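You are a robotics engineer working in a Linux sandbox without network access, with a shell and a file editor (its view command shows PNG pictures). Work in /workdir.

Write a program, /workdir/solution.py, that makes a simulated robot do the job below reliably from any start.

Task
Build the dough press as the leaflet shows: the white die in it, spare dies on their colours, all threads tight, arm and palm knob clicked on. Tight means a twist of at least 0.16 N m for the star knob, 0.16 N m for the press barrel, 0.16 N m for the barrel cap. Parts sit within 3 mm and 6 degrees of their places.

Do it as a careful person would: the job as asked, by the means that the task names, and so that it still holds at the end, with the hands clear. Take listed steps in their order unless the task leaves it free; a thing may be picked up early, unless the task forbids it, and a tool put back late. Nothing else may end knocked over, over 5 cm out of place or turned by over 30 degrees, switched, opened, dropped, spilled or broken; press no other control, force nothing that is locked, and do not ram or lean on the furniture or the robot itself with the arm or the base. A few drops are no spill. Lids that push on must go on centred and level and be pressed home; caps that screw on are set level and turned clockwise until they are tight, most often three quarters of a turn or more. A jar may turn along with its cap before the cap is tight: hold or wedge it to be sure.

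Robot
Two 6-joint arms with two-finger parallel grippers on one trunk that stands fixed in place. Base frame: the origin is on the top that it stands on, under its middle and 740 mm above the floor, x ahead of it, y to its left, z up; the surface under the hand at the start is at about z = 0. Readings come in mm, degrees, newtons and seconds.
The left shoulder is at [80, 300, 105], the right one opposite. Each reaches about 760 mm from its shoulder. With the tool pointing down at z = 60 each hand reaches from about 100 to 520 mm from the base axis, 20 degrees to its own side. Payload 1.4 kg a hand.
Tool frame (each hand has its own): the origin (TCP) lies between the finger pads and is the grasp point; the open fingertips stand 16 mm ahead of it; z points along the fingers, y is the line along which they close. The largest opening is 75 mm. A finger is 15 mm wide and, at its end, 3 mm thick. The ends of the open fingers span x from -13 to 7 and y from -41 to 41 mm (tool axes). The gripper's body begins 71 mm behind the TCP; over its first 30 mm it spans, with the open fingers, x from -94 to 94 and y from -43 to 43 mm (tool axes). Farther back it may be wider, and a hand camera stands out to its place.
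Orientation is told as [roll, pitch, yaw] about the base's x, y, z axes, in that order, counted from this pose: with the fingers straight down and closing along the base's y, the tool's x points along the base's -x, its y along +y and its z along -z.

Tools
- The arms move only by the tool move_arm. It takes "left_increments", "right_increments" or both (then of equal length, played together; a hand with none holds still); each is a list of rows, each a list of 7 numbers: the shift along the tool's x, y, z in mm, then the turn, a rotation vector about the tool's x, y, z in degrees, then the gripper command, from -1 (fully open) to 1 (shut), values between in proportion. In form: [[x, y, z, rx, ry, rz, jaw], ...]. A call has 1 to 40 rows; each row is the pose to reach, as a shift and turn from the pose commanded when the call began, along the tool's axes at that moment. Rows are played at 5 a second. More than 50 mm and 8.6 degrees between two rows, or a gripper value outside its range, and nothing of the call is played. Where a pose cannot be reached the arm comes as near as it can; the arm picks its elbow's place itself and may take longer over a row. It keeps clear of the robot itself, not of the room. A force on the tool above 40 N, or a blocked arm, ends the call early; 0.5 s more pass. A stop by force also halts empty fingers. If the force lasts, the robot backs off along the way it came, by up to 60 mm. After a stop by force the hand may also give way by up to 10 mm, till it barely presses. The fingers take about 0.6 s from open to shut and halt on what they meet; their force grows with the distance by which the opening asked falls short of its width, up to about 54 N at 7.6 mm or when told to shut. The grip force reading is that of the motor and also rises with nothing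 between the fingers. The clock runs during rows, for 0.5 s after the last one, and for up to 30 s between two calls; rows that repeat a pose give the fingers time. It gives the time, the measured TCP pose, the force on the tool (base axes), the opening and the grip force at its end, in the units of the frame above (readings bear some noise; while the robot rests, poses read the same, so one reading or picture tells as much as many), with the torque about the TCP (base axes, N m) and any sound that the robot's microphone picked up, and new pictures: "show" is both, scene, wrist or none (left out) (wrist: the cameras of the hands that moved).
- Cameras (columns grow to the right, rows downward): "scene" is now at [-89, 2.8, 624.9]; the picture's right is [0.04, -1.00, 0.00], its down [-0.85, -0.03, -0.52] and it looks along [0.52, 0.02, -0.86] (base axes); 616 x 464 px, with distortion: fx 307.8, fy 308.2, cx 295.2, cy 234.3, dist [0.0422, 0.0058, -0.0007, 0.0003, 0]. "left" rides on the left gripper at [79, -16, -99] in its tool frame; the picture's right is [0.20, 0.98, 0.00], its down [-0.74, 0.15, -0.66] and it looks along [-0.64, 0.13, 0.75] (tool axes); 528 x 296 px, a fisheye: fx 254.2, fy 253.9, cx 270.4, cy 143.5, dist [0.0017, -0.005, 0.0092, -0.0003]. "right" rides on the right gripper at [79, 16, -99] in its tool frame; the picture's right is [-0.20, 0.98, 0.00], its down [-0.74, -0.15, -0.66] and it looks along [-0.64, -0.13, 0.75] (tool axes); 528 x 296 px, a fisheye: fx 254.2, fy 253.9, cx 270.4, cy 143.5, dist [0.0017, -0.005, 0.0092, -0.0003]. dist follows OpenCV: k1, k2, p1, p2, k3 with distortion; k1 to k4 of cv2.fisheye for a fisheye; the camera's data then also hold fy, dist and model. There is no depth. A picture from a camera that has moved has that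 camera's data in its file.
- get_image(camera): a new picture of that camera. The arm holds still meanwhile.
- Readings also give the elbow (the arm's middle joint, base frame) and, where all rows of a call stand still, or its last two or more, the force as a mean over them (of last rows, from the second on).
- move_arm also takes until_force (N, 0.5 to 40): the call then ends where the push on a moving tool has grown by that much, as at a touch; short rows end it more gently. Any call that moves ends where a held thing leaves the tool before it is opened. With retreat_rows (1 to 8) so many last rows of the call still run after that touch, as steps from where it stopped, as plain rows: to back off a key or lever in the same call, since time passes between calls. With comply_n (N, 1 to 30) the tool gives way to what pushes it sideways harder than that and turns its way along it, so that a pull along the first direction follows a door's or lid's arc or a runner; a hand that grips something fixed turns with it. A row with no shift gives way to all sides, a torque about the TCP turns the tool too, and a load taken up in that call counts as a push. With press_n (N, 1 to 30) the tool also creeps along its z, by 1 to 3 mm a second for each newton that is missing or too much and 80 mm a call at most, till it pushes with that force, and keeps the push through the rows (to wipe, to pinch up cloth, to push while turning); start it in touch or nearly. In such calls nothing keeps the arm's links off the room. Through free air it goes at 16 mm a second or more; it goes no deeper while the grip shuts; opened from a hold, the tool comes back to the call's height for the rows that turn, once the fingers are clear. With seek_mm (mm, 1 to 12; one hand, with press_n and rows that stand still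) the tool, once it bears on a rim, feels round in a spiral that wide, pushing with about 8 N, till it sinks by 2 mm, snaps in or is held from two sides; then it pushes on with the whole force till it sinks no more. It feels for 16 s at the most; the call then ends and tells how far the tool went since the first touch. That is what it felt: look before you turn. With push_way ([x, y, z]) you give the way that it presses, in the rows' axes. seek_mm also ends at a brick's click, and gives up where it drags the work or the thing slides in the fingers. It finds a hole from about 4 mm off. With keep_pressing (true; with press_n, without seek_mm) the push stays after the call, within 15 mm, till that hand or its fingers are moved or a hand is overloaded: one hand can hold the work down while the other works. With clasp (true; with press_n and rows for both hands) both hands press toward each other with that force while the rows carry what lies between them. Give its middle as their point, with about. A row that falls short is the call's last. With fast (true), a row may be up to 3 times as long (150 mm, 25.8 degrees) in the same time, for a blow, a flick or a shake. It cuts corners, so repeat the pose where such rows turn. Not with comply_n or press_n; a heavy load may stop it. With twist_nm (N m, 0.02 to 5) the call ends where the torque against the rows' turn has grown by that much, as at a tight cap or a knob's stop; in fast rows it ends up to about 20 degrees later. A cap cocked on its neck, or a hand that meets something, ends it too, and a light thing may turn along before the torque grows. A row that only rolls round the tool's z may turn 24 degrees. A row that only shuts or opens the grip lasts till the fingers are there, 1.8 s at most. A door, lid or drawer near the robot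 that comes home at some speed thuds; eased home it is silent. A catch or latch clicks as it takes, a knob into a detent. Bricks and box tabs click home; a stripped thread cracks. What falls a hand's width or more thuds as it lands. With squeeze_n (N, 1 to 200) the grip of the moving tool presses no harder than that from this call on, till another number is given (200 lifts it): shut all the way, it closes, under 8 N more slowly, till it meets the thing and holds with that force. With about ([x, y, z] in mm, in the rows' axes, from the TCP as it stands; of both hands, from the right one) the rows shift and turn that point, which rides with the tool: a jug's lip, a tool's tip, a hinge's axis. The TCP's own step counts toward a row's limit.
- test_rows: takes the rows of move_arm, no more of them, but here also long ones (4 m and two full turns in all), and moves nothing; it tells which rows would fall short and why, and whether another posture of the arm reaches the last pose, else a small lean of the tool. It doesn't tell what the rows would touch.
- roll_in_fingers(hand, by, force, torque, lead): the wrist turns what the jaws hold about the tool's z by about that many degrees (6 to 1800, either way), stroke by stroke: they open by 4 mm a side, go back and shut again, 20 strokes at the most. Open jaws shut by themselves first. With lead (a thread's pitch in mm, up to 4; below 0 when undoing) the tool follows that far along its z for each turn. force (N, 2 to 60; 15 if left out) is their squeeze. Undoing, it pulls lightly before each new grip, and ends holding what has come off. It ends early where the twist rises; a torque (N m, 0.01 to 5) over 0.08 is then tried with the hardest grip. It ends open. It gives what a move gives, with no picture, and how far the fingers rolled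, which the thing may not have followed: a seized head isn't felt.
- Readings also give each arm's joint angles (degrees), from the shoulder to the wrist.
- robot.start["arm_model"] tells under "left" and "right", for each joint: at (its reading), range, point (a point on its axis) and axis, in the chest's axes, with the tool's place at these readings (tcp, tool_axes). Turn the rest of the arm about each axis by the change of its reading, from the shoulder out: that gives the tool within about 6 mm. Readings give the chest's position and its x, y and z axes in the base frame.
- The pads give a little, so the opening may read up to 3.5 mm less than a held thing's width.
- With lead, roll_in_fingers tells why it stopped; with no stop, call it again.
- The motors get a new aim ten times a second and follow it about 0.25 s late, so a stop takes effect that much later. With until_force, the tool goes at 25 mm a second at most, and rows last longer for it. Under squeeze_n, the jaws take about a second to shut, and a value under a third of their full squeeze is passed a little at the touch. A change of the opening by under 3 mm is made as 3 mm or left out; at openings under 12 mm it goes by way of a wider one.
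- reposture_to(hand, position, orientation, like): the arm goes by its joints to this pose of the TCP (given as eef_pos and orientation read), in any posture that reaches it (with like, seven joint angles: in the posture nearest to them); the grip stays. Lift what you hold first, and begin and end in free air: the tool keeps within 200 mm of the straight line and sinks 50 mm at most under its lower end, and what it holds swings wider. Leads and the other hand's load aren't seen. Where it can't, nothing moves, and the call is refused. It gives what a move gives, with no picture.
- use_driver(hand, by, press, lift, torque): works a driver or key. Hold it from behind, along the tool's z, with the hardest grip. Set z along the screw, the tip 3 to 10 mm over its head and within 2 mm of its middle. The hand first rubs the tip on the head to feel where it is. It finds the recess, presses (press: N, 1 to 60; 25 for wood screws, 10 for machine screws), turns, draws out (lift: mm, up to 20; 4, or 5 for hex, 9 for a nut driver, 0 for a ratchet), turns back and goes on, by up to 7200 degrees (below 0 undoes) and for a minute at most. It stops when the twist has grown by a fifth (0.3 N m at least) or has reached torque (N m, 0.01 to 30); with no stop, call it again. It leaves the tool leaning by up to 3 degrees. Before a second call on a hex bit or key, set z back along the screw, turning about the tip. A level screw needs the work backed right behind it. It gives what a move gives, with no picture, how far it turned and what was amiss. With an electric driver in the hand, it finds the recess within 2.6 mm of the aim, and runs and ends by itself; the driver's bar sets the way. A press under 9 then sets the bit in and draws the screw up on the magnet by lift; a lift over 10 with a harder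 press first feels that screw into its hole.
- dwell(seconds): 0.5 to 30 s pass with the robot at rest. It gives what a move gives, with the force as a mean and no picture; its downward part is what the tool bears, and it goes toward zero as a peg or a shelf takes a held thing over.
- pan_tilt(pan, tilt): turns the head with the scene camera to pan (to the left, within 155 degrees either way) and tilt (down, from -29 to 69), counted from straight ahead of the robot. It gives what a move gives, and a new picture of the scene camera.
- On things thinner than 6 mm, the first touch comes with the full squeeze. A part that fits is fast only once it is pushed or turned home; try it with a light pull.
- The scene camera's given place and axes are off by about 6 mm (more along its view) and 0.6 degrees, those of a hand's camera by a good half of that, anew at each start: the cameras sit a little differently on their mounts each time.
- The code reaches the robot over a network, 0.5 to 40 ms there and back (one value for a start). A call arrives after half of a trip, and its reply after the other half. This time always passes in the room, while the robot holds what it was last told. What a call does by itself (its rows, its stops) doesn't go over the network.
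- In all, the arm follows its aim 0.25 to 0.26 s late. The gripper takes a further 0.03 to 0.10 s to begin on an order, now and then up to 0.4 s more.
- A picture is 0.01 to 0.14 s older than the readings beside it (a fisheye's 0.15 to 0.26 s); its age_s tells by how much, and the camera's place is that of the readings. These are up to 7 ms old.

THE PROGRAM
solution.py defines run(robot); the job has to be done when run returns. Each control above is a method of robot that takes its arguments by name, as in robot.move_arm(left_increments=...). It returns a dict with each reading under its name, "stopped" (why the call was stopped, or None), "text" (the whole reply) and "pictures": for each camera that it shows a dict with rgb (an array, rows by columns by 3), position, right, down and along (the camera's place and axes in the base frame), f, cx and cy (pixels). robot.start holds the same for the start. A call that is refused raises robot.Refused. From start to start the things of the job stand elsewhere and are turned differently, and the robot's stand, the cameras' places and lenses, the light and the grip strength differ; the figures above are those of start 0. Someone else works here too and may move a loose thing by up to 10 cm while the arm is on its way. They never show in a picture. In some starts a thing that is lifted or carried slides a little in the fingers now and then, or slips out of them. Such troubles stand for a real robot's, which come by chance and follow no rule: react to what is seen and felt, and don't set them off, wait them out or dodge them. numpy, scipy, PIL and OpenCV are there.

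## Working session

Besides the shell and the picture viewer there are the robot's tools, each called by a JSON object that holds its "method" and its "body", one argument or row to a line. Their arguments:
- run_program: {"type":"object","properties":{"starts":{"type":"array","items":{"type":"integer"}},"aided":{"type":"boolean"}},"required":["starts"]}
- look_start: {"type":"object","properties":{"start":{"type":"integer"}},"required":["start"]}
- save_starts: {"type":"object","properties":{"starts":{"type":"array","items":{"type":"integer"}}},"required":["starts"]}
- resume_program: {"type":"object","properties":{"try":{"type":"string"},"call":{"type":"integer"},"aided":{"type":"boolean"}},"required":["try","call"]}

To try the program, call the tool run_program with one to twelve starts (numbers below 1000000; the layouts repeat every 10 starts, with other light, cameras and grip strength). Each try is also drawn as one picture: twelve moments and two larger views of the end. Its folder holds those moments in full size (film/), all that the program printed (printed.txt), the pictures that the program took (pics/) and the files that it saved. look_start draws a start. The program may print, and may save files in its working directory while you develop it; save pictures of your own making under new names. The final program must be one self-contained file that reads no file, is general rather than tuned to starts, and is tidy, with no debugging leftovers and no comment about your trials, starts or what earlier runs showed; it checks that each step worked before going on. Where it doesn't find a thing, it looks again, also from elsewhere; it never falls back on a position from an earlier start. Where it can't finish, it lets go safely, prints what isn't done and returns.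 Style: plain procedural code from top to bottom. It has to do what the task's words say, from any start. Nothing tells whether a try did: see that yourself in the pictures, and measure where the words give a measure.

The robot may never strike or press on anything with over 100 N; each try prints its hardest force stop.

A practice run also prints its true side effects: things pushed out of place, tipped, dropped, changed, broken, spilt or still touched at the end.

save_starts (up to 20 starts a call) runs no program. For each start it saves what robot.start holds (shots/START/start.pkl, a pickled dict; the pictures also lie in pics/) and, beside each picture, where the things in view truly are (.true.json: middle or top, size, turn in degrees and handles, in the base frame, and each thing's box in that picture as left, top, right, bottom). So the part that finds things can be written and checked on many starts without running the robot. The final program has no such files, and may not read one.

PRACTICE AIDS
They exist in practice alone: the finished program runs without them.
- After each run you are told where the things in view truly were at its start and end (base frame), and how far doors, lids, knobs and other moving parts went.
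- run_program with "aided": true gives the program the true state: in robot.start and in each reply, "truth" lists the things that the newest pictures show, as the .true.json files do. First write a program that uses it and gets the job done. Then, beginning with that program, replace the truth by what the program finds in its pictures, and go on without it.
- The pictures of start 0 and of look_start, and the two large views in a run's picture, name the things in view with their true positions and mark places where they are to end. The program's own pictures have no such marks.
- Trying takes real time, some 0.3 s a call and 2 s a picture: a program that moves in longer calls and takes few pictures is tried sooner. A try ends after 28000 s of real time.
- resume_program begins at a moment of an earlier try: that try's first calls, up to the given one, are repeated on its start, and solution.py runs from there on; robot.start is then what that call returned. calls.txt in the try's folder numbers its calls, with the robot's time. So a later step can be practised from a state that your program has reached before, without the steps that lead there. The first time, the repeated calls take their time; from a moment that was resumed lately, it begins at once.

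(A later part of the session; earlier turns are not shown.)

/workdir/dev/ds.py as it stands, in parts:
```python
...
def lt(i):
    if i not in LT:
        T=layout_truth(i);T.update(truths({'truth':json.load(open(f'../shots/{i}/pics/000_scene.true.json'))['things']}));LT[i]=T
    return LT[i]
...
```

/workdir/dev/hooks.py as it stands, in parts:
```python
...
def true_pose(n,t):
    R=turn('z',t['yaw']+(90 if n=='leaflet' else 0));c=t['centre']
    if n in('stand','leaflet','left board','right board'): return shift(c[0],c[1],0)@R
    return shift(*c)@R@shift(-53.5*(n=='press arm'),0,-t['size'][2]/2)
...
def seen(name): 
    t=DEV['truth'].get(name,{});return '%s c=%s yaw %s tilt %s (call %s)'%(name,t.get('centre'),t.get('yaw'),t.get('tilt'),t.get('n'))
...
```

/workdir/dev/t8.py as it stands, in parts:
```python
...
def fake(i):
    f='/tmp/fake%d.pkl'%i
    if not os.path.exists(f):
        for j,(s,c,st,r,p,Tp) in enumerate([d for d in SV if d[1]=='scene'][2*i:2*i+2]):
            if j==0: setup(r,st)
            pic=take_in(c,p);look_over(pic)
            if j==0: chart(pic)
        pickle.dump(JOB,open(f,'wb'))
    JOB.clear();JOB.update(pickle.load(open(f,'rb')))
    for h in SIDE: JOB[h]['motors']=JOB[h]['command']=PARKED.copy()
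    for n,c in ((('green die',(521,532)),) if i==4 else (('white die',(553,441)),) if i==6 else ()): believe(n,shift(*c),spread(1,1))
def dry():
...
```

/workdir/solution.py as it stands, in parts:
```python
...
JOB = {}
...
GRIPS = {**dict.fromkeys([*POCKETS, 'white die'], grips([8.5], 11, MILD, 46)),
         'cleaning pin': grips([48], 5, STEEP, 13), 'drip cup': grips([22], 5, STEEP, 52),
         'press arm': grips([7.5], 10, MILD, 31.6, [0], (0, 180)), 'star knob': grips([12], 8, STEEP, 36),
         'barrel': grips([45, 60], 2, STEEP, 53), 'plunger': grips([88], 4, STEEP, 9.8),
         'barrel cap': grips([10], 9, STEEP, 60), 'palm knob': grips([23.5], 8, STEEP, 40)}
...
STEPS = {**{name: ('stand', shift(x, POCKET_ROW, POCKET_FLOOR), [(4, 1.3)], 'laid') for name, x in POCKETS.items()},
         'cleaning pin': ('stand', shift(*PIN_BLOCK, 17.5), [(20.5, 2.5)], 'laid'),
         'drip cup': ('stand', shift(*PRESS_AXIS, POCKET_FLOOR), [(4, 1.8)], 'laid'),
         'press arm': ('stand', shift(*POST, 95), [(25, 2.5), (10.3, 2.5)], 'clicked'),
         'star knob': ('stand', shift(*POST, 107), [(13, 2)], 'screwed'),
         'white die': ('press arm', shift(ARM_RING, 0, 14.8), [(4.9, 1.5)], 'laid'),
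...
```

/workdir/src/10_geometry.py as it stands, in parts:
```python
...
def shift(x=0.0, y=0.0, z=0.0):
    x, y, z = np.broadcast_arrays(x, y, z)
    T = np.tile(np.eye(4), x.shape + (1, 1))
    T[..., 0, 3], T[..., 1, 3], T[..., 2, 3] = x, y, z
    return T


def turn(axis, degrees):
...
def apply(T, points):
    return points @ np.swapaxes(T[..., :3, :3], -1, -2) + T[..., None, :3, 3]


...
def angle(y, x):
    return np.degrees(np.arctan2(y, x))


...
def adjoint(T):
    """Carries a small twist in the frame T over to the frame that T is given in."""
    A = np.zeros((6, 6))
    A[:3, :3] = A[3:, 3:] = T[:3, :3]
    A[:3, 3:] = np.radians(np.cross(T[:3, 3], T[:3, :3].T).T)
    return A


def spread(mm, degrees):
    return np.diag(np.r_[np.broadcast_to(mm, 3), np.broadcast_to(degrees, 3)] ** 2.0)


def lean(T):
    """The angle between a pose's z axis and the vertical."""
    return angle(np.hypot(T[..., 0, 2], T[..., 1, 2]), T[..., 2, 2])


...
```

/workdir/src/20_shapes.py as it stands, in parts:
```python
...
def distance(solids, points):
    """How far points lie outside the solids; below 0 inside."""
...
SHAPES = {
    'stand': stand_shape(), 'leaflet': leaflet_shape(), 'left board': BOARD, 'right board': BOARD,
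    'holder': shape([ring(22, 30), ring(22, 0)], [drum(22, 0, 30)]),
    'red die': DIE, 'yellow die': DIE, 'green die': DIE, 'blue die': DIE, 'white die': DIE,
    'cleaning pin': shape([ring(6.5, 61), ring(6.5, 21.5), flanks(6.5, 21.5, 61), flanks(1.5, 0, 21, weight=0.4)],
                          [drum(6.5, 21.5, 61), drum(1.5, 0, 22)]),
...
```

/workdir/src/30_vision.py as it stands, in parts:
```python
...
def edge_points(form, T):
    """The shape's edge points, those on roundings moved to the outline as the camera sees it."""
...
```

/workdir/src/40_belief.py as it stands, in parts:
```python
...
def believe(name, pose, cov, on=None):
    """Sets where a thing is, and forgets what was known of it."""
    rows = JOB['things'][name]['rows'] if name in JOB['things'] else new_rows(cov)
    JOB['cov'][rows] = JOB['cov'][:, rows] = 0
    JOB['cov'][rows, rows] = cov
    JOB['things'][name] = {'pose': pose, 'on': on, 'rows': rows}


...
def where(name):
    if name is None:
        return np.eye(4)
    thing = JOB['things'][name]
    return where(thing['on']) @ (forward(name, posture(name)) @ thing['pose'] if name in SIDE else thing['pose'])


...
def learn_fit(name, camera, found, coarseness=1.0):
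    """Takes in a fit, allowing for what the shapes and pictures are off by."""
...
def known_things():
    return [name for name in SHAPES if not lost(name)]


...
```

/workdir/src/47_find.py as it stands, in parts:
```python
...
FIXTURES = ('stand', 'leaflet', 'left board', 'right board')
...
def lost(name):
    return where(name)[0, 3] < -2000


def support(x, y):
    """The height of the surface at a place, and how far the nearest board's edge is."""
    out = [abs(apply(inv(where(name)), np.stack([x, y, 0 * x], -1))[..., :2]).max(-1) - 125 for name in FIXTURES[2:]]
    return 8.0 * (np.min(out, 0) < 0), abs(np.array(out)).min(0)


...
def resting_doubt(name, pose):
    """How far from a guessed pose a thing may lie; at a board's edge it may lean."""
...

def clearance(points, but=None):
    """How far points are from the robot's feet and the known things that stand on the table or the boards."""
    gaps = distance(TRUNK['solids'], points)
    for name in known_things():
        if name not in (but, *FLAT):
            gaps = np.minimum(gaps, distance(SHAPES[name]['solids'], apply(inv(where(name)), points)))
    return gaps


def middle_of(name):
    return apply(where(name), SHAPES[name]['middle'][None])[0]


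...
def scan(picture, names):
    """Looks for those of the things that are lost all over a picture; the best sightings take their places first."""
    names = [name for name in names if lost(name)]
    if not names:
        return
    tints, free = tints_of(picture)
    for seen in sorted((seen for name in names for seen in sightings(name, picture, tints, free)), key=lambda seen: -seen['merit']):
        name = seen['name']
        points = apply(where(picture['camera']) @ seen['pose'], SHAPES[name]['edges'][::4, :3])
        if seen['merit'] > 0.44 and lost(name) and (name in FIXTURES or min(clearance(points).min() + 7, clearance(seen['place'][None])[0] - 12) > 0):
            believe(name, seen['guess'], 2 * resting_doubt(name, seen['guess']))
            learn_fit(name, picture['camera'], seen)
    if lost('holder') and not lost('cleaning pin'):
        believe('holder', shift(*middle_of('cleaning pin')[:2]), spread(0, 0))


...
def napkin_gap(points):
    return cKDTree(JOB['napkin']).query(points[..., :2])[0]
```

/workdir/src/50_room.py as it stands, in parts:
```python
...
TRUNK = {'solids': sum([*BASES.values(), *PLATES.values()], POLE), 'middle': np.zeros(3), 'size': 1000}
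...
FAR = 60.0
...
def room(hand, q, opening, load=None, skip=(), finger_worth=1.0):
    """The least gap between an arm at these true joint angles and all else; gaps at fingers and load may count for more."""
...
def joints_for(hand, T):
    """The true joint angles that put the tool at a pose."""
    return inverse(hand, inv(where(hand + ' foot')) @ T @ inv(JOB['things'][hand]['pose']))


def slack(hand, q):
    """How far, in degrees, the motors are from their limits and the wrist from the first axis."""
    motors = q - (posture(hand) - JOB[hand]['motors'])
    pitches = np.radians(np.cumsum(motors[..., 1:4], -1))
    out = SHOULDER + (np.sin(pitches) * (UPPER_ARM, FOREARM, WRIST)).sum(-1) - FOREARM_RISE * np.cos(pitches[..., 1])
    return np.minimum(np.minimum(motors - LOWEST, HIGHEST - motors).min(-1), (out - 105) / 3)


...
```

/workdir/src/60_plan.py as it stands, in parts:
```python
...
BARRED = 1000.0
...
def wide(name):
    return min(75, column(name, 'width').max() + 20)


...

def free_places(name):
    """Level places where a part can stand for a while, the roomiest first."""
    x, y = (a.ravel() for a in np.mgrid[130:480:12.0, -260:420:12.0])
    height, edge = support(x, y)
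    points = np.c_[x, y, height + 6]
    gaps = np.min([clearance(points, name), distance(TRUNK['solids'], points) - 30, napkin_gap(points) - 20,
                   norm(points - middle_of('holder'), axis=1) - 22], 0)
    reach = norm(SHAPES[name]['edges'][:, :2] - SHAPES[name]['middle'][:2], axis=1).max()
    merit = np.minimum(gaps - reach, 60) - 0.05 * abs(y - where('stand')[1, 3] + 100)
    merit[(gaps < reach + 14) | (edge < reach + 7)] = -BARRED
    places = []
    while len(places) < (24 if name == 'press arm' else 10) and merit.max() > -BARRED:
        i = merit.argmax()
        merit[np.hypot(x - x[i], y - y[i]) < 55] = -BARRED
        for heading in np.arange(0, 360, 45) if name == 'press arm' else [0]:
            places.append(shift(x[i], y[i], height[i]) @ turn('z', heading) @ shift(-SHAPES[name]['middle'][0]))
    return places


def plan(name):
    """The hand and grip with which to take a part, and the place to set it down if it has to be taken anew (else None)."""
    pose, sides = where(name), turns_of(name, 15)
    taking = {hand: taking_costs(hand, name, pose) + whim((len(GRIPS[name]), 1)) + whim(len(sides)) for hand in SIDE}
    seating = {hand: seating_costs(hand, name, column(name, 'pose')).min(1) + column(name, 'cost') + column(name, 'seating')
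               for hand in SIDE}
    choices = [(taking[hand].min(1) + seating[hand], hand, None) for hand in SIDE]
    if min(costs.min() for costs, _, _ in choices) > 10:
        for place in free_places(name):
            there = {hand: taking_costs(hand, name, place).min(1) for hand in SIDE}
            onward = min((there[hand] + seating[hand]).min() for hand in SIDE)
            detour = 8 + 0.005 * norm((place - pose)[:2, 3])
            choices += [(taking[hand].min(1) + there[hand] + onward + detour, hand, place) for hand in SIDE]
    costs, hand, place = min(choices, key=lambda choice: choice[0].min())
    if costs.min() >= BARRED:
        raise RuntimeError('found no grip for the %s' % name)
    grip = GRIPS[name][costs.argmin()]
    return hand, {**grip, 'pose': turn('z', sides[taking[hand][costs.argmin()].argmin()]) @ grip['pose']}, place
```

```bash
cd /workdir/dev; export OMP_NUM_THREADS=1; cat > t13.py <<'EOF'
from t8 import *
for i in range(10):
    fake(i);L=lt(i);B={b:true_pose(b,L[b]) for b in FIXTURES[2:]}
    for n in STEPS:
        if n not in L: continue
        t=L[n];c=np.array([t['centre']],float)
        out=min((abs(apply(inv(T),c)[0,:2]).max()-125 for T in B.values()))
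        if out>-32 and out<40 or t.get('tilt',0)%90>5:
            m=apply(where(n),np.array([[53.5*(n=='press arm'),0,t['size'][2]/2]]))[0] if not lost(n) else None
            print(i,'%-13s'%n,t['centre'],'tilt',t.get('tilt',0),'out %.0f'%out,'napkin %.0f'%napkin_gap(c)[0],'| est err',m-c[0] if m is not None else None,'lean %.0f'%lean(where(n)))
EOF
python3 t13.py
```

```text
0 green die     [331.0, 491.0, 14.0] tilt 0 out -13 napkin 140 | est err [-0.85  0.17 -1.66] lean 7
0 blue die      [377.0, 312.0, 14.0] tilt 0 out -8 napkin 124 | est err [  8.45   5.67 -13.75] lean 10
0 star knob     [426.0, -310.0, 10.0] tilt 0 out 37 napkin 697 | est err [-3.48  3.19 -0.32] lean 1
0 plunger       [151.0, -258.0, 66.0] tilt 0 out -16 napkin 727 | est err [-1.35  0.5  -2.58] lean 1
1 green die     [274.0, 502.0, 14.0] tilt 0 out -2 napkin 185 | est err [ 5.6   0.54 -7.47] lean 8
2 red die       [435.0, 426.0, 13.0] tilt 19 out 5 napkin 135 | est err [-1.09 -4.31 -4.77] lean 13
2 green die     [417.0, 593.0, 14.0] tilt 0 out -18 napkin 90 | est err [ -8.11 -14.16   1.09] lean 2
2 blue die      [357.0, 679.0, 14.0] tilt 0 out -1 napkin 143 | est err [ -7.91  -5.63 -10.65] lean 15
2 press arm     [434.0, 90.0, 16.0] tilt 5 out 21 napkin 440 | est err [-0.24 -1.26 -7.06] lean 4
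2 star knob     [195.0, -32.0, 18.0] tilt 0 out -10 napkin 651 | est err [-3.72 -2.83  0.43] lean 8
2 palm knob     [427.0, -135.0, 25.0] tilt 0 out -8 napkin 659 | est err [-8.71 -1.39  2.14] lean 4
3 star knob     [198.0, -239.0, 18.0] tilt 0 out -13 napkin 711 | est err [-3.33  1.06  0.83] lean 5
4 red die       [453.0, 400.0, 10.0] tilt 12 out 18 napkin 97 | est err [-14.09  -5.03   8.96] lean 8
4 blue die      [306.0, 479.0, 14.0] tilt 0 out -25 napkin 200 | est err [-3.43 -0.12 -0.03] lean 1
4 plunger       [155.0, -258.0, 58.0] tilt 0 out 39 napkin 815 | est err [-0.45  1.78 -2.17] lean 1
4 barrel cap    [203.0, -162.0, 16.0] tilt 0 out -9 napkin 708 | est err [-0.13  1.78 -3.36] lean 3
5 green die     [371.0, 299.0, 14.0] tilt 0 out -14 napkin 160 | est err [  9.07   4.38 -13.59] lean 7
6 red die       [356.0, 276.0, 14.0] tilt 0 out -22 napkin 168 | est err [-6.35  2.91  0.69] lean 6
6 press arm     [355.0, -98.0, 18.0] tilt 0 out -17 napkin 500 | est err [-4.34  5.12  0.35] lean 1
6 barrel        [461.0, -370.0, 29.0] tilt 93 out 39 napkin 752 | est err [-7.29  9.63  1.48] lean 93
6 palm knob     [149.0, -313.0, 17.0] tilt 0 out 36 napkin 775 | est err [ 4.49 -0.78 -1.39] lean 19
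7 red die       [259.0, 484.0, 14.0] tilt 0 out -20 napkin 223 | est err [16.92  2.9  -1.96] lean 3
7 press arm     [355.0, -142.0, 18.0] tilt 0 out -30 napkin 546 | est err [ 6.74  0.34 -0.34] lean 1
7 star knob     [247.0, -309.0, 18.0] tilt 0 out -22 napkin 742 | est err [ 4.26  3.23 -0.32] lean 0
7 plunger       [206.0, -102.0, 66.0] tilt 0 out -21 napkin 578 | est err [-5.11  7.37 -8.91] lean 21
7 palm knob     [157.0, -317.0, 25.0] tilt 0 out -14 napkin 788 | est err [4.06 5.33 2.03] lean 2
8 press arm     [427.0, -177.0, 16.0] tilt 5 out 22 napkin 561 | est err [ 1.99 -3.   -5.21] lean 5
8 star knob     [420.0, -269.0, 13.0] tilt 29 out 12 napkin 652 | est err [-6.5   1.59  3.99] lean 29
8 barrel cap    [131.0, -150.0, 13.0] tilt 9 out 23 napkin 647 | est err [ 2.19 -3.09 -8.54] lean 7
9 red die       [380.0, 262.0, 14.0] tilt 0 out -8 napkin 200 | est err [-1.28 -0.66 -0.38] lean 7
9 drip cup      [380.0, 534.0, 17.0] tilt 0 out 30 napkin 135 | est err [ 2.09  3.25 -1.87] lean 2
9 press arm     [424.0, -163.0, 18.0] tilt 0 out -14 napkin 558 | est err [ 0.21  1.37 -0.37] lean 1
9 barrel        [201.0, -110.0, 36.0] tilt 93 out -16 napkin 603 | est err [ 1.53 -0.31 -3.29] lean 95
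9 plunger       [205.0, -330.0, 66.0] tilt 0 out -7 napkin 794 | est err [ 1.53 -0.34 -3.8 ] lean 1
```

```bash
cd /workdir; python3 - <<'EOF'
import re
s=open('src/47_find.py').read()
s=s.replace('''def clearance(points, but=None):''','''def come_to_rest(name, eye):
    """Slides a thing along the line of sight till it rests, flat or leaning on a board's edge, as its weight has it."""
    form, pose, centre = SHAPES[name], where(name), middle_of(name)
    way, tilt = angle(pose[1, 2], pose[0, 2]), lean(pose)
    level = turn('z', way) @ turn('y', 93 * (tilt > 50) - tilt) @ turn('z', -way) @ shift(*-centre) @ pose
    ways, tilts = (a.ravel() for a in np.meshgrid(np.arange(0, 360, 10), np.arange(0, 33, 1.5)))
    tries = turn('z', ways) @ turn('y', tilts) @ turn('z', -ways) @ level
    points = apply(tries, form['edges'][::2, :3]) - (0, 0, form['edges'][:, 2].min())
    for _ in range(3):
        heights = (support(*(points + centre).T[:2])[0].T - points[..., 2]).max(1) + 0.01 * tilts
        centre = centre + (centre - eye) * (heights.min() - centre[2]) / (centre - eye)[2]
    pose = shift(*centre) @ tries[heights.argmin()]
    slant = 7 if support(*centre[:2])[1] < 9 else 3 if tilts[heights.argmin()] else 1
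    carry = adjoint(inv(pose) @ shift(*centre))
    believe(name, pose, carry @ spread((4, 4, 0.5 + slant / 4), (slant, slant, 18 if name == 'star knob' else 3)) @ carry.T)


def clearance(points, but=None):''')
s=s.replace('''            learn_fit(name, picture['camera'], seen)
    if lost('holder')''','''            learn_fit(name, picture['camera'], seen)
            if name not in (*FIXTURES, 'cleaning pin'):
                come_to_rest(name, where(picture['camera'])[:3, 3])
    if lost('holder')''')
open('src/47_find.py','w').write(s)
EOF
cd dev; export OMP_NUM_THREADS=1; rm /tmp/fake*.pkl; time python3 t13.py
```

```text
0 green die     [331.0, 491.0, 14.0] tilt 0 out -13 napkin 140 | est err [5.9  2.09 0.  ] lean 0
0 blue die      [377.0, 312.0, 14.0] tilt 0 out -8 napkin 124 | est err [5.02 3.24 0.  ] lean 0
0 star knob     [426.0, -310.0, 10.0] tilt 0 out 37 napkin 697 | est err [-3.06  5.09 -0.5 ] lean 0
0 plunger       [151.0, -258.0, 66.0] tilt 0 out -16 napkin 727 | est err [-0.37  7.96 -0.5 ] lean 0
1 green die     [274.0, 502.0, 14.0] tilt 0 out -2 napkin 185 | est err [ 1.59 -7.1   0.  ] lean 0
2 red die       [435.0, 426.0, 13.0] tilt 19 out 5 napkin 135 | est err [-10.59  -8.99  -2.35] lean 12
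2 green die     [417.0, 593.0, 14.0] tilt 0 out -18 napkin 90 | est err [-16.34 -17.63   0.  ] lean 0
2 blue die      [357.0, 679.0, 14.0] tilt 0 out -1 napkin 143 | est err [-19.53 -18.49   0.  ] lean 0
2 press arm     [434.0, 90.0, 16.0] tilt 5 out 21 napkin 440 | est err [-5.97 -2.56 -0.53] lean 4
2 star knob     [195.0, -32.0, 18.0] tilt 0 out -10 napkin 651 | est err [-12.58  -9.67  -0.5 ] lean 0
2 palm knob     [427.0, -135.0, 25.0] tilt 0 out -8 napkin 659 | est err [-8.54 -3.74  0.  ] lean 0
3 star knob     [198.0, -239.0, 18.0] tilt 0 out -13 napkin 711 | est err [-3.48  4.99 -0.5 ] lean 0
4 red die       [453.0, 400.0, 10.0] tilt 12 out 18 napkin 97 | est err [-9.51  2.34  0.5 ] lean 12
4 blue die      [306.0, 479.0, 14.0] tilt 0 out -25 napkin 200 | est err [-3.83  1.36  0.  ] lean 0
4 plunger       [155.0, -258.0, 58.0] tilt 0 out 39 napkin 815 | est err [-4.58  5.02 -0.5 ] lean 0
4 barrel cap    [203.0, -162.0, 16.0] tilt 0 out -9 napkin 708 | est err [-4.55  6.13  0.  ] lean 0
5 green die     [371.0, 299.0, 14.0] tilt 0 out -14 napkin 160 | est err [2.95 0.87 0.  ] lean 0
6 red die       [356.0, 276.0, 14.0] tilt 0 out -22 napkin 168 | est err [-10.95   4.07   0.  ] lean 0
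6 press arm     [355.0, -98.0, 18.0] tilt 0 out -17 napkin 500 | est err [-9.05  5.04  0.  ] lean 0
6 barrel        [461.0, -370.0, 29.0] tilt 93 out 39 napkin 752 | est err [-13.36   8.79  -0.6 ] lean 93
6 palm knob     [149.0, -313.0, 17.0] tilt 0 out 36 napkin 775 | est err [ 3.91 -0.12  0.  ] lean 0
7 red die       [259.0, 484.0, 14.0] tilt 0 out -20 napkin 223 | est err [18.53  0.28  0.  ] lean 0
7 press arm     [355.0, -142.0, 18.0] tilt 0 out -30 napkin 546 | est err [8.19 0.34 0.  ] lean 0
7 star knob     [247.0, -309.0, 18.0] tilt 0 out -22 napkin 742 | est err [ 4.92  5.07 -0.5 ] lean 0
7 plunger       [206.0, -102.0, 66.0] tilt 0 out -21 napkin 578 | est err [-6.24  9.68 -0.5 ] lean 0
7 palm knob     [157.0, -317.0, 25.0] tilt 0 out -14 napkin 788 | est err [ 6.18  5.77 -0.  ] lean 0
8 press arm     [427.0, -177.0, 16.0] tilt 5 out 22 napkin 561 | est err [ 0.46  0.24 -0.31] lean 4
8 star knob     [420.0, -269.0, 13.0] tilt 29 out 12 napkin 652 | est err [-1.55  1.94  1.35] lean 17
8 barrel cap    [131.0, -150.0, 13.0] tilt 9 out 23 napkin 647 | est err [ 3.05  4.31 -0.31] lean 9
9 red die       [380.0, 262.0, 14.0] tilt 0 out -8 napkin 200 | est err [-0.79 -0.79 -0.  ] lean 0
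9 drip cup      [380.0, 534.0, 17.0] tilt 0 out 30 napkin 135 | est err [2.27 0.7  0.  ] lean 0
9 press arm     [424.0, -163.0, 18.0] tilt 0 out -14 napkin 558 | est err [2.24 1.81 0.  ] lean 0
9 barrel        [201.0, -110.0, 36.0] tilt 93 out -16 napkin 603 | est err [ 3.34 -0.02 -3.19] lean 99
9 plunger       [205.0, -330.0, 66.0] tilt 0 out -7 napkin 794 | est err [ 1.08 -2.05 -4.73] lean 32
real	1m47.021s
user	1m46.207s
sys	0m0.776s
```

```bash
cd /workdir; python3 - <<'EOF'
import re
s=open('src/47_find.py').read()
a=s.index('def come_to_rest');b=s.index('def clearance')
s=s[:a]+'''def come_to_rest(name, pose, eye):
    """Slides a seen pose along the line of sight till the thing rests, flat or leaning on a board's edge; gives its doubt too."""
    form = SHAPES[name]
    centre = apply(pose, form['middle'][None])[0]
    way, tilt = angle(pose[1, 2], pose[0, 2]), lean(pose)
    level = turn('z', way) @ turn('y', 93 * (tilt > 50) - tilt) @ turn('z', -way) @ shift(*-centre) @ pose
    ways, tilts = np.meshgrid(np.arange(0, 360, 10), np.arange(0, 33, 1.5))
    tries = turn('z', ways) @ turn('y', tilts) @ turn('z', -ways) @ level
    points = apply(tries, form['edges'][::2, :3]) - (0, 0, form['edges'][:, 2].min())
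    for _ in range(3):
        heights = (support(points[..., 0] + centre[0], points[..., 1] + centre[1])[0] - points[..., 2]).max(-1) + 0.01 * tilts
        heights[np.cumsum(heights > heights[0, 0] + 0.3, 0) > 0] = np.inf
        centre = centre + (centre - eye) * (heights.min() - centre[2]) / (centre - eye)[2]
    best = np.unravel_index(heights.argmin(), heights.shape)
    slant = 7 if support(*centre[:2])[1] < 9 else 3 if tilts[best] else 1
    carry = adjoint(inv(tries[best]))
    return shift(*centre) @ tries[best], carry @ spread((50, 50, 0.5 + slant / 4), (slant, slant, 18)) @ carry.T


'''+s[b:]
s=s.replace('''            believe(name, seen['guess'], 2 * resting_doubt(name, seen['guess']))
            learn_fit(name, picture['camera'], seen)
            if name not in (*FIXTURES, 'cleaning pin'):
                come_to_rest(name, where(picture['camera'])[:3, 3])
''','''            if name in (*FIXTURES, 'cleaning pin'):
                believe(name, seen['guess'], resting_doubt(name, seen['guess']) + spread((50, 50, 0), (0, 0, 10)))
            else:
                believe(name, *come_to_rest(name, eye @ seen['pose'], eye[:3, 3]))
            learn_fit(name, picture['camera'], seen, 1 if name in FIXTURES else 2)
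''')
s=s.replace('''        name = seen['name']
        points = apply(where(picture['camera']) @ seen['pose'],''','''        name, eye = seen['name'], where(picture['camera'])
        points = apply(eye @ seen['pose'],''')
open('src/47_find.py','w').write(s)
EOF
cd dev; export OMP_NUM_THREADS=1; rm /tmp/fake*.pkl; cat >> t13.py <<'EOF'
    S=inv(true_pose('stand',L['stand']));E=inv(where('stand'))
    print(i,'stand err',(where('stand')-inv(S))[:3,3],'rel to stand',[round(norm((apply(E,apply(where(n),np.array([[53.5*(n=='press arm'),0,L[n]['size'][2]/2]])))-apply(S,np.array([L[n]['centre']],float)))[0,:2])) for n in STEPS if n in L and not lost(n)],'lost',[n for n in SHAPES if lost(n)])
EOF
time python3 t13.py
```

```text
0 green die     [331.0, 491.0, 14.0] tilt 0 out -13 napkin 141 | est err [-1.51 -5.54 -0.04] lean 1
0 blue die      [377.0, 312.0, 14.0] tilt 0 out -8 napkin 121 | est err [-1.13 -4.33 -1.05] lean 7
0 star knob     [426.0, -310.0, 10.0] tilt 0 out 37 napkin 694 | est err [-5.22 -1.2  -0.47] lean 0
0 plunger       [151.0, -258.0, 66.0] tilt 0 out -16 napkin 727 | est err [-3.54 -1.86 -0.56] lean 1
0 stand err [-1.39 -2.54 -0.04] rel to stand [1, 0, 5, 2, 1, 3, 1, 3, 2, 0, 1, 3, 1] lost []
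1 green die     [274.0, 502.0, 14.0] tilt 0 out -2 napkin 189 | est err [ 3.31 -3.64 -0.22] lean 7
1 stand err [ 1.35 -2.42 -0.01] rel to stand [2, 2, 4, 6, 1, 4, 1, 3, 1, 4, 1, 3, 2] lost []
2 red die       [435.0, 426.0, 13.0] tilt 19 out 5 napkin 134 | est err [ 3.21 -7.31 -2.03] lean 14
2 green die     [417.0, 593.0, 14.0] tilt 0 out -18 napkin 95 | est err [  2.81 -11.44   0.07] lean 1
2 blue die      [357.0, 679.0, 14.0] tilt 0 out -1 napkin 148 | est err [ -7.44 -16.09  -0.99] lean 12
2 press arm     [434.0, 90.0, 16.0] tilt 5 out 21 napkin 437 | est err [-2.07 -7.59 -0.35] lean 3
2 star knob     [195.0, -32.0, 18.0] tilt 0 out -10 napkin 649 | est err [-2.21 -4.9  -0.44] lean 1
2 palm knob     [427.0, -135.0, 25.0] tilt 0 out -8 napkin 656 | est err [-4.73 -6.34 -0.19] lean 3
2 stand err [ 0.82 -6.78 -0.07] rel to stand [2, 3, 5, 18, 1, 4, 2, 2, 2, 2, 3, 3, 3] lost []
3 star knob     [198.0, -239.0, 18.0] tilt 0 out -13 napkin 713 | est err [-1.62  0.76 -0.47] lean 1
3 stand err [ 0.3  -0.56 -0.05] rel to stand [4, 2, 4, 5, 2, 4, 3, 4, 3, 6, 3, 7, 5] lost []
4 red die       [453.0, 400.0, 10.0] tilt 12 out 18 napkin 101 | est err [-2.28 -2.96  0.49] lean 9
4 blue die      [306.0, 479.0, 14.0] tilt 0 out -25 napkin 205 | est err [ 0.92 -1.15 -0.03] lean 0
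4 plunger       [155.0, -258.0, 58.0] tilt 0 out 39 napkin 819 | est err [-0.21 -0.54 -0.49] lean 1
4 barrel cap    [203.0, -162.0, 16.0] tilt 0 out -9 napkin 712 | est err [-0.21 -0.38 -0.22] lean 1
4 stand err [ 0.02 -0.88 -0.03] rel to stand [3, 2, 1, 2, 1, 3, 3, 3, 0, 1, 1, 1, 2] lost []
5 green die     [371.0, 299.0, 14.0] tilt 0 out -14 napkin 156 | est err [-0.41 -3.97  0.01] lean 1
5 stand err [ 0.39 -1.51 -0.07] rel to stand [3, 2, 2, 6, 2, 1, 3, 3, 2, 2, 3, 4, 4] lost []
6 red die       [356.0, 276.0, 14.0] tilt 0 out -22 napkin 168 | est err [-1.51  0.68 -0.11] lean 0
6 press arm     [355.0, -98.0, 18.0] tilt 0 out -17 napkin 498 | est err [-1.07  1.87 -0.09] lean 0
6 barrel        [461.0, -370.0, 29.0] tilt 93 out 39 napkin 749 | est err [-2.16  3.61 -0.81] lean 93
6 palm knob     [149.0, -313.0, 17.0] tilt 0 out 36 napkin 775 | est err None lean 0
6 stand err [-0.61  1.26 -0.04] rel to stand [1, 1, 5, 5, 1, 1, 1, 1, 3, 1, 2] lost ['palm knob']
7 red die       [259.0, 484.0, 14.0] tilt 0 out -20 napkin 218 | est err [ 3.78 -0.94 -0.  ] lean 1
7 press arm     [355.0, -142.0, 18.0] tilt 0 out -30 napkin 547 | est err [-2.53 -1.86 -0.03] lean 0
7 star knob     [247.0, -309.0, 18.0] tilt 0 out -22 napkin 742 | est err [-3.77  0.24 -0.46] lean 0
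7 plunger       [206.0, -102.0, 66.0] tilt 0 out -21 napkin 578 | est err [-1.58 -1.62 -0.74] lean 1
7 palm knob     [157.0, -317.0, 25.0] tilt 0 out -14 napkin 788 | est err [-3.    0.03 -0.07] lean 0
7 stand err [ 0.38 -2.2  -0.05] rel to stand [2, 1, 1, 3, 2, 4, 2, 3, 1, 4, 1, 1, 2] lost []
8 press arm     [427.0, -177.0, 16.0] tilt 5 out 22 napkin 567 | est err [-3.35 -0.72 -0.27] lean 6
8 star knob     [420.0, -269.0, 13.0] tilt 29 out 12 napkin 658 | est err [-8.    1.53  0.04] lean 10
8 barrel cap    [131.0, -150.0, 13.0] tilt 9 out 23 napkin 651 | est err [-1.89 -0.98 -0.66] lean 8
8 stand err [-1.07 -1.87 -0.05] rel to stand [6, 2, 5, 6, 1, 3, 3, 6, 3, 1, 3, 1, 2] lost []
9 red die       [380.0, 262.0, 14.0] tilt 0 out -8 napkin 204 | est err [-2.8   1.24 -0.05] lean 1
9 drip cup      [380.0, 534.0, 17.0] tilt 0 out 30 napkin 130 | est err [-3.03  4.37 -0.02] lean 1
9 press arm     [424.0, -163.0, 18.0] tilt 0 out -14 napkin 562 | est err [-1.33  4.5  -0.04] lean 0
9 barrel        [201.0, -110.0, 36.0] tilt 93 out -16 napkin 607 | est err [ 0.04  1.71 -3.42] lean 95
9 plunger       [205.0, -330.0, 66.0] tilt 0 out -7 napkin 796 | est err [ 0.49  2.39 -2.87] lean 1
9 stand err [-1.79  2.56 -0.05] rel to stand [2, 1, 3, 3, 1, 2, 2, 0, 0, 1, 0, 1, 1] lost []
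real	1m42.628s
user	1m41.670s
sys	0m0.948s
```

```bash
cd /workdir/dev; export OMP_NUM_THREADS=1; sed -i "s/    for n,c in ((('green die',(521,532)),) if i==4 else (('white die',(553,441)),) if i==6 else ()): believe(n,shift(\*c),spread(1,1))/    for n,c in ((('green die',(521,532)),) if i==4 else (('white die',(553,441)),('palm knob',(149,-313))) if i==6 else ()): believe(n,shift(*c),spread(1,1))/" t8.py; (python3 t8.py 01234 > /tmp/a.txt &  python3 t8.py 56789 > /tmp/b.txt; wait); cat /tmp/a.txt /tmp/b.txt
```

```text
0 red:L0/0/2 yellow:L0/0/1 green:L0/0/1 blue:L0/1/2 pin:L10/0/0 cup:L0/0/0 arm:R0r/3>R30/9/1 star:R30/1/2 white:L10/1N/0 barrel:L20/0/2 plunger:L40/0/0 cap:R40/8/0 palm:L40/0/0 3s
1 red:L0/0/2 yellow:L0/0/1 green:L0/0/1 blue:L0/6N/1 pin:L10/0/0 cup:L10/1/0 arm:L10/6/1 star:L10/1/0 white:L10/0/0 barrel:R50/1/0 plunger:R40/0/0 cap:R0/0>L30/3/2 palm:R40/0/0 3s
2 red:L0/1/2 yellow:L0/0/2 green:L0/1/1 blue:L0/1/1 pin:L10/0/0 cup:L0/0/0 arm:L10/6/4 star:L10/0/0 white:L-10/4/2 barrel:L50/2/0 plunger:L40/0/0 cap:L40/5/0 palm:L40/0/0 4s
3 red:L0/0/2 yellow:L0/0/1 green:L-20/3N/5 blue:L0/1/1 pin:L10/0/0 cup:L0/0/0 arm:L10/4/1 star:R0/0>L10/0/0 white:L10/1/0 barrel:R75/3/1 plunger:L40/0/0 cap:R40/4/1 palm:R40/0/0 4s
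4 red:L10/0/3 yellow:L0/0/1 green:L-10/4N/3 blue:L0/0/1 pin:L10/0/0 cup:L0/0/0 arm:R30/9/1 star:R30/1/2 white:L10/0/0 barrel:L-40/4>L30/0/0 plunger:L40/0/0 cap:L30/2/2 palm:R40/0/0 3s
5 red:L0/0/2 yellow:L0/0/1 green:L0/0/1 blue:L0/1/1 pin:L10/0/0 cup:L20/1N/0 arm:R0r/2>L10/4/1 star:L40/4/0 white:L10/0/0 barrel:R50/3/0 plunger:R10/2>R40/0/0 cap:R40/4/0 palm:R40/1/0 4s
6 red:L0/0/2 yellow:L0/0/1 green:L0/1/1 blue:L0/2/1 pin:L10/0/0 cup:L0/1/0 arm:L10/4/1 star:L10/4/0 white:L20/1N/0 barrel:R62/6/0 plunger:R40/0/2 cap:R40/5/1 palm:R-20/1>L40/0/0 4s
7 red:L-10/0/3 yellow:L0/0/1 green:L0/0/1 blue:L0/0/2 pin:L10/0/0 cup:L0/0/0 arm:R0r/2>R30/7/0 star:R30/1/0 white:L10/0/0 barrel:R75/2/2 plunger:L40/0/0 cap:L30/4/2 palm:R-20/1>L40/0/0 4s
8 red:L10/1/6 yellow:L0/0/1 green:L-20/3N/4 blue:L0/0/1 pin:L10/0/0 cup:L0/0/0 arm:FAIL star:R30/1/0 white:L10/0/0 barrel:R50/1/0 plunger:R40/0/0 cap:L30/1/2 palm:R40/1/0 3s
9 red:L0/0/2 yellow:L0/0/1 green:L0/0/1 blue:L-30/4N/7 pin:L10/0/0 cup:L0/0/0 arm:L30/7/1 star:L10/0/0 white:L10/1/1 barrel:R62/4/0 plunger:L50/3/0 cap:R40/6/1 palm:R40/0/0 5s
```

```bash
cd /workdir/dev; export OMP_NUM_THREADS=1; cat > t12.py <<'EOF'
from t8 import *
for i,n in ((8,'press arm'),):
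    fake(i)
    for m in STEPS:
        if m==n: break
        believe(m,STEPS[m][1],spread(1,1),STEPS[m][0])
    T=where(n);t=lt(i).get(n,{})
    print(i,n,T,'lean %.1f'%lean(T),'truth',t,'walls',JOB['walls'])
    for m in known_things(): print(m,middle_of(m))
    h='right'
    for g in GRIPS[n]:
        G=g['pose'];at=T@G;q=joints_for(h,at)
        if slack(h,q)>0: print(g['width'],round(g['cost'],1),q.round(0),'room',room(h,q,wide(n),skip=[n],finger_worth=5).round(1),'no leaflet',room(h,q,wide(n),skip=[n,'leaflet'],finger_worth=5).round(1),'no star',room(h,q,wide(n),skip=[n,'star knob'],finger_worth=5).round(1), 'tips',apply(at,np.array([[0,37,15],[0,-37,15]]))[:,2])
EOF
python3 t12.py; ls ../shots/8/pics
```

```text
8 press arm [[   0.99   -0.05    0.1   369.51]
 [   0.06    1.     -0.01 -180.6 ]
 [  -0.1     0.02    1.     10.93]
 [   0.      0.      0.      1.  ]] lean 5.6 truth {'name': 'press arm', 'centre': [427.0, -177.0, 16.0], 'size': [139.0, 66.0, 20.0], 'yaw': 3.0, 'tilt': 5, 'foot_top_z': [0.0, 32.0], 'box': [349, 212, 370, 244]} walls [646.26 685.6 ]
stand [223.93  97.03  64.21]
leaflet [506.06  95.52 132.68]
left board [257.2  375.06   8.03]
right board [ 276.27 -204.87    7.98]
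holder [191.8  299.32  15.  ]
red die [181.07 195.73  18.1 ]
yellow die [181.64 129.73  18.  ]
green die [182.22  63.74  17.9 ]
blue die [182.79  -2.26  17.8 ]
white die [424.93 393.67   5.99]
cleaning pin [269.9  -14.55  48.53]
drip cup [260.19  67.38  28.91]
press arm [ 423.73 -177.72   15.57]
star knob [ 412.   -267.47   13.04]
barrel [ 295.53 -144.37   36.03]
plunger [ 299.39 -404.76   57.26]
barrel cap [ 129.11 -150.98   12.34]
palm knob [369.65 -19.31  16.97]
31.6 0.2 [17. 41. 76. 78. 85. 13.] room 5.8 no leaflet 17.9 no star 5.8 tips [14.17 12.98]
31.6 0.0 [18. 31. 89. 65. 88. 15.] room 21.1 no leaflet 21.1 no star 21.1 tips [14.01 12.82]
31.6 0.2 [ 19.  21. 101.  53.  90.  16.] room 21.4 no leaflet 21.4 no star 21.4 tips [14.   12.81]
31.6 0.6 [ 21.  13. 112.  41.  93.  17.] room 17.8 no leaflet 17.8 no star 17.8 tips [14.15 12.96]
31.6 1.4 [ 22.   5. 123.  29.  97.  18.] room 14.8 no leaflet 14.8 no star 14.8 tips [14.44 13.25]
31.6 2.6 [ 25.  -2. 134.  16. 101.  18.] room 12.6 no leaflet 12.6 no star 12.6 tips [14.87 13.67]
66 2.6 [ 37.  33. 100.  46. 126. -98.] room -100.6 no leaflet -1.5 no star -100.6 tips [8.52 3.83]
66 0.6 [  30.   32.   92.   56.  106. -104.] room -97.0 no leaflet 8.1 no star -97.0 tips [7.77 3.07]
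66 0.0 [11. 47. 64. 75. 88. 58.] room 10.0 no leaflet 11.8 no star 10.0 tips [2.9  7.59]
66 0.0 [13. 51. 57. 78. 88. 35.] room -15.3 no leaflet 18.6 no star -15.3 tips [4.28 6.21]
66 0.0 [15. 53. 52. 80. 88. 12.] room -32.9 no leaflet 20.5 no star -32.9 tips [5.84 4.65]
66 0.0 [ 17.  53.  52.  80.  88. -11.] room -77.1 no leaflet 13.2 no star -77.1 tips [7.29 3.2 ]
66 0.0 [ 20.  51.  56.  78.  88. -34.] room -18.0 no leaflet 8.3 no star -18.0 tips [8.36 2.13]
66 0.0 [  22.   36.   80.   69.   87. -111.] room -60.6 no leaflet 11.6 no star -60.6 tips [7.59 2.9 ]
66 0.6 [ 19.  36.  80.  61. 106.  64.] room -14.1 no leaflet 7.5 no star -14.1 tips [3.07 7.77]
66 0.6 [ 18.  33.  85.  51. 100.  39.] room -33.0 no leaflet 15.1 no star -33.0 tips [4.42 6.35]
66 0.6 [17. 31. 88. 46. 93. 14.] room -18.7 no leaflet 17.1 no star -18.7 tips [5.98 4.79]
66 0.6 [ 16.  31.  89.  46.  84. -11.] room -11.9 no leaflet 9.2 no star -11.9 tips [7.46 3.36]
66 0.6 [ 15.  33.  86.  51.  76. -36.] room 3.1 no leaflet 3.1 no star 3.1 tips [8.57 2.35]
66 2.6 [ 27.  31.  92.  49. 125.  69.] room -77.6 no leaflet 2.5 no star -77.6 tips [3.83 8.52]
66 2.6 [ 24.  21. 107.  27. 115.  40.] room -27.3 no leaflet 9.9 no star -27.3 tips [5.14 7.07]
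66 2.6 [ 19.  16. 115.  15.  98.  14.] room -15.5 no leaflet -15.5 no star -15.5 tips [6.7  5.51]
66 2.6 [ 14.  16. 116.  14.  79. -10.] room 4.2 no leaflet 4.2 no star 4.2 tips [8.2  4.11]
66 2.6 [  9.  21. 109.  25.  62. -36.] room -1.7 no leaflet -1.7 no star -1.7 tips [9.36 3.14]
000_left.json
000_left.png
000_left.true.json
000_right.json
000_right.png
000_right.true.json
000_scene.json
000_scene.png
000_scene.true.json
```

View /workdir/shots/8/pics/000_scene.png

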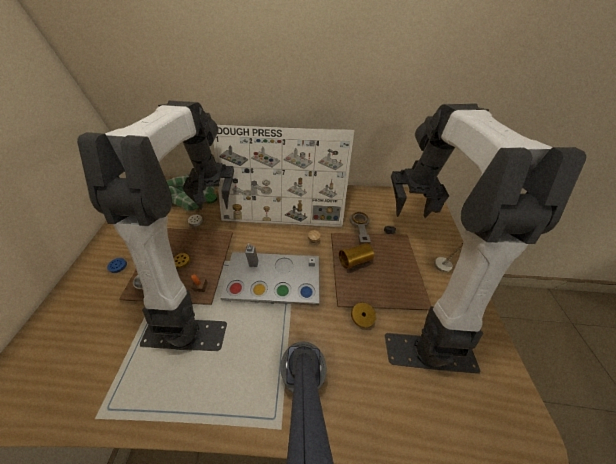

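```bash
cd /workdir; python3 - <<'EOF'
s=open('src/60_plan.py').read()
a=s.index('def free_places');b=s.index('def plan(name)')
s=s[:a]+'''def free_places(name):
    """Level places where a part can stand for a while, the roomiest first."""
    x, y = np.mgrid[40:570:6.0, -350:510:6.0]
    height, edge = support(x, y)
    points = np.stack([x, y, height + 6], -1)
    gaps = np.min([clearance(points, name), distance(TRUNK['solids'], points) - 30, napkin_gap(points) - 20,
                   norm(points - middle_of('holder'), axis=-1) - 22, np.where(edge < 7, 0, FAR)], 0)
    middles = np.mgrid[15:len(x) - 15:2, 15:len(x.T) - 15:2].reshape(2, -1)
    places = []
    for heading in np.arange(0, 360, 30) if name == 'press arm' else [0]:
        turned = turn('z', heading) @ shift(*-SHAPES[name]['middle'][:2])
        footprint = np.unique(np.round(apply(turned, edge_points(SHAPES[name], shift(100, 0, -3000)))[:, :2] / 6).astype(int), axis=0)
        least = gaps[tuple(middles[:, :, None] + footprint.T[:, None])].min(1)
        merit = np.where(least > 16, least - 0.05 * abs(y[tuple(middles)] - where('stand')[1, 3] + 100), -BARRED)
        for _ in range(14):
            if merit.max() > -BARRED:
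                i, j = middles[:, merit.argmax()]
                merit[norm(middles.T - (i, j), axis=1) < 9] = -BARRED
                places.append(shift(x[i, j], y[i, j], height[i, j]) @ turned)
    return places


'''+s[b:]
open('src/60_plan.py','w').write(s)
EOF
cd dev; export OMP_NUM_THREADS=1;  (python3 t8.py 01234 > /tmp/a.txt &  python3 t8.py 56789 > /tmp/b.txt; wait); cat /tmp/a.txt /tmp/b.txt
```

```text
0 red:L0/0/2 yellow:L0/0/1 green:L0/0/1 blue:L0/1/2 pin:L10/0/0 cup:L0/0/0 arm:R0r/3>L20/7/1 star:R30/1/2 white:L10/1N/0 barrel:L20/0/2 plunger:L40/0/0 cap:R40/8/0 palm:L40/0/0 4s
1 red:L0/0/2 yellow:L0/0/1 green:L0/0/1 blue:L0/6N/1 pin:L10/0/0 cup:L10/1/0 arm:L10/6/1 star:L10/1/0 white:L10/0/0 barrel:R50/1/0 plunger:R40/0/0 cap:R0/0>L30/3/2 palm:R40/0/0 3s
2 red:L0/1/2 yellow:L0/0/2 green:L0/1/1 blue:L0/1/1 pin:L10/0/0 cup:L0/0/0 arm:L10/6/4 star:L10/0/0 white:L-10/4/2 barrel:L50/2/0 plunger:L40/0/0 cap:L40/5/0 palm:L40/0/0 5s
3 red:L0/0/2 yellow:L0/0/1 green:L-20/3N/5 blue:L0/1/1 pin:L10/0/0 cup:L0/0/0 arm:L10/4/1 star:R0/0>L10/0/0 white:L10/1/0 barrel:R75/3/1 plunger:L40/0/0 cap:R40/4/1 palm:R40/0/0 5s
4 red:L10/0/3 yellow:L0/0/1 green:L-10/4N/3 blue:L0/0/1 pin:L10/0/0 cup:L0/0/0 arm:R30/9/1 star:R30/1/2 white:L10/0/0 barrel:L-40/4>L30/0/0 plunger:L40/0/0 cap:L30/2/2 palm:R40/0/0 5s
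5 red:L0/0/2 yellow:L0/0/1 green:L0/0/1 blue:L0/1/1 pin:L10/0/0 cup:L20/1N/0 arm:R0r/2>L10/4/1 star:L40/4/0 white:L10/0/0 barrel:R50/3/0 plunger:R10/2>R40/0/0 cap:R40/4/0 palm:R40/1/0 5s
6 red:L0/0/2 yellow:L0/0/1 green:L0/1/1 blue:L0/2/1 pin:L10/0/0 cup:L0/1/0 arm:L10/4/1 star:L10/4/0 white:L20/1N/0 barrel:R62/6/0 plunger:R40/0/2 cap:R40/5/1 palm:R-20/1>L40/0/0 5s
7 red:L-10/0/3 yellow:L0/0/1 green:L0/0/1 blue:L0/0/2 pin:L10/0/0 cup:L0/0/0 arm:R0r/2>L10/5/1 star:R30/1/0 white:L10/0/0 barrel:R75/2/2 plunger:L40/0/0 cap:L30/4/2 palm:R-20/1>L40/0/0 5s
8 red:L10/1/6 yellow:L0/0/1 green:L-20/3N/4 blue:L0/0/1 pin:L10/0/0 cup:L0/0/0 arm:R0/0>L10/4/1 star:R30/1/0 white:L10/0/0 barrel:R50/1/0 plunger:R40/0/0 cap:L30/1/2 palm:R40/1/0 3s
9 red:L0/0/2 yellow:L0/0/1 green:L0/0/1 blue:L-30/4N/7 pin:L10/0/0 cup:L0/0/0 arm:L30/7/1 star:L10/0/0 white:L10/1/1 barrel:R62/4/0 plunger:L50/3/0 cap:R40/6/1 palm:R40/0/0 6s
```

```bash
cd /workdir/dev; export OMP_NUM_THREADS=1; for d in "(-70,0,10)" "(70,0,-10)" "(0,-70,12)"; do echo $d; (python3 t8.py 013 "$d" > /tmp/a.txt &  python3 t8.py 689 "$d" > /tmp/b.txt; wait); cat /tmp/a.txt /tmp/b.txt; done; python3 - <<'EOF'
from t8 import *
for i in range(10): t=lt(i)['stand'];print(i,t['centre'],t['yaw'],lt(i)['leaflet']['centre'])
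EOF
```

```text
(-70,0,10)
0 red:L0/0/1 yellow:L0/0/1 green:L0/0/1 blue:L0/1/1 pin:L10/0/0 cup:L0/0/0 arm:R0r/3>L20/7/0 star:R30/1/0 white:L10/1N/0 barrel:L30/0/0 plunger:L40/0/0 cap:R30/4/4 palm:L40/0/0 5s
1 red:L0/0/1 yellow:L0/0/1 green:L0/0/1 blue:L0/6N/1 pin:L10/0/0 cup:L10/1/0 arm:L10/6/0 star:L10/1/0 white:L10/0/0 barrel:R50/1/0 plunger:R40/0/0 cap:R0/0>L30/3/2 palm:R40/5/0 5s
3 red:L0/0/2 yellow:L0/0/1 green:L-20/3N/4 blue:L0/1/1 pin:L10/0/0 cup:L0/0/0 arm:L10/4/0 star:R30/7/0 white:L10/1/0 barrel:R75/3/1 plunger:L40/0/0 cap:R40/4/0 palm:R40/0/0 5s
6 red:L0/0/2 yellow:L0/0/1 green:L0/1/1 blue:L0/2/1 pin:L10/0/0 cup:L0/1/0 arm:L10/4/0 star:L10/0/0 white:L20/1N/0 barrel:R62/6/0 plunger:R40/0/0 cap:R40/5/0 palm:R-20/1>L40/0/0 5s
8 red:L0/1/1 yellow:L0/0/1 green:L-20/3N/4 blue:L0/0/1 pin:L10/0/0 cup:L0/0/0 arm:R0/0>L10/4/1 star:R30/1/0 white:L10/0/0 barrel:R50/1/0 plunger:R40/0/0 cap:L30/1/3 palm:R40/0/0 4s
9 red:L0/0/2 yellow:L0/0/1 green:L0/0/1 blue:L-30/4N/7 pin:L10/0/0 cup:L0/0/0 arm:L30/7/1 star:L10/1/0 white:L10/1/0 barrel:R62/4/0 plunger:L50/3/0 cap:L30/4/2 palm:R40/0/0 6s
(70,0,-10)
0 red:FAIL yellow:L0/0/1 green:L0/0/1 blue:L0/1/1 pin:L10/0/0 cup:L0/0/0 arm:R0r/3>L-10/4/2 star:R40/1/3 white:L10/1N/1 barrel:L30/0/0 plunger:L40/0/0 cap:R40/8/1 palm:L40/0/0 5s
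1 red:L0/0/2 yellow:L0/0/2 green:L0/0/1 blue:L0/6N/1 pin:L10/0/2 cup:L20/0/0 arm:L10/6/3 star:L10/1/0 white:FAIL barrel:R50/1/0 plunger:R40/0/0 cap:R0/0>L30/3/3 palm:R40/0/0 4s
3 red:FAIL yellow:L0/0/2 green:L-20/3N/5 blue:L0/1/1 pin:L20/0/0 cup:L10/0/0 arm:L20/6/3 star:R0/0>L10/0/1 white:L20/2/0 barrel:R75/3/0 plunger:L40/0/0 cap:R40/4/2 palm:R50/5/0 9s
6 red:L0/0/2 yellow:L0/0/2 green:L0/1/1 blue:L0/2/1 pin:L20/0/0 cup:L10/1/0 arm:L30/8/4 star:FAIL white:L20/1N/0 barrel:R62/6/0 plunger:R50/0/0 cap:R40/5/2 palm:R-20/1>L40/0/0 9s
8 red:L0/1/2 yellow:L0/0/1 green:L-20/3N/5 blue:L0/0/1 pin:L10/0/0 cup:L0/0/0 arm:R0/0>L0/2/4 star:R30/1/3 white:L10/0/1 barrel:R50/2/0 plunger:R40/0/1 cap:L30/1/2 palm:R0/2>R40/0/0 5s
9 red:L0/0/2 yellow:L0/0/2 green:L0/0/1 blue:L-30/4N/7 pin:L20/0/0 cup:L10/0/0 arm:L30/7/4 star:L20/0/0 white:L20/1/0 barrel:R62/4/0 plunger:L50/3/0 cap:FAIL palm:R50/2/0 8s
(0,-70,12)
0 red:L0/0/2 yellow:L0/0/1 green:L0/0/4 blue:L10/3/4 pin:L10/0/1 cup:L10/0/0 arm:R0r/3>R20/7/1 star:R20/0/0 white:L10/1N/1 barrel:L30/0/0 plunger:L40/0/0 cap:R30/4/3 palm:L40/0/0 3s
1 red:L0/0/2 yellow:L0/0/1 green:L0/0/1 blue:L0/6N/2 pin:L-20/2/2 cup:L20/0/0 arm:R0r/3>L20/6/0 star:L10/1/0 white:L10/0/2 barrel:R50/1/0 plunger:R50/2/0 cap:R0/0>R30/3/2 palm:R40/0/0 5s
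3 red:L0/0/2 yellow:L0/0/1 green:L-20/3N/5 blue:L0/1/2 pin:L20/0/0 cup:L10/0/0 arm:R0r/2>L10/4/0 star:R20/2/1 white:L20/2/0 barrel:R75/3/1 plunger:L40/0/0 cap:R40/4/0 palm:R40/0/0 5s
6 red:L0/0/2 yellow:L0/0/1 green:L0/1/1 blue:L10/0/3 pin:L20/0/0 cup:L20/0/0 arm:R0r/4>L10/4/1 star:L10/6/0 white:L20/1N/0 barrel:R62/6/0 plunger:R40/0/0 cap:R40/5/0 palm:R-20/1>L40/0/0 6s
8 red:L0/1/2 yellow:L0/0/1 green:L-20/3N/5 blue:L0/0/1 pin:L10/0/1 cup:L0/0/0 arm:R0/0>L20/6/0 star:R20/1/0 white:L10/0/1 barrel:R50/1/0 plunger:R40/0/0 cap:L30/1/2 palm:R40/3/0 3s
9 red:L0/0/2 yellow:L0/0/1 green:L0/0/1 blue:L-30/4N/7 pin:L20/0/0 cup:L10/0/0 arm:R30/8/1 star:L10/0/0 white:L20/1/0 barrel:R62/4/0 plunger:L50/3/0 cap:L40/9/0 palm:R40/0/0 6s
0 [238.0, 96.0, 60.0] -88.0 [530.0, 125.0, 133.0]Traceback (most recent call last):
  File "<stdin>", line 2, in <module>
KeyError: 'leaflet'
```

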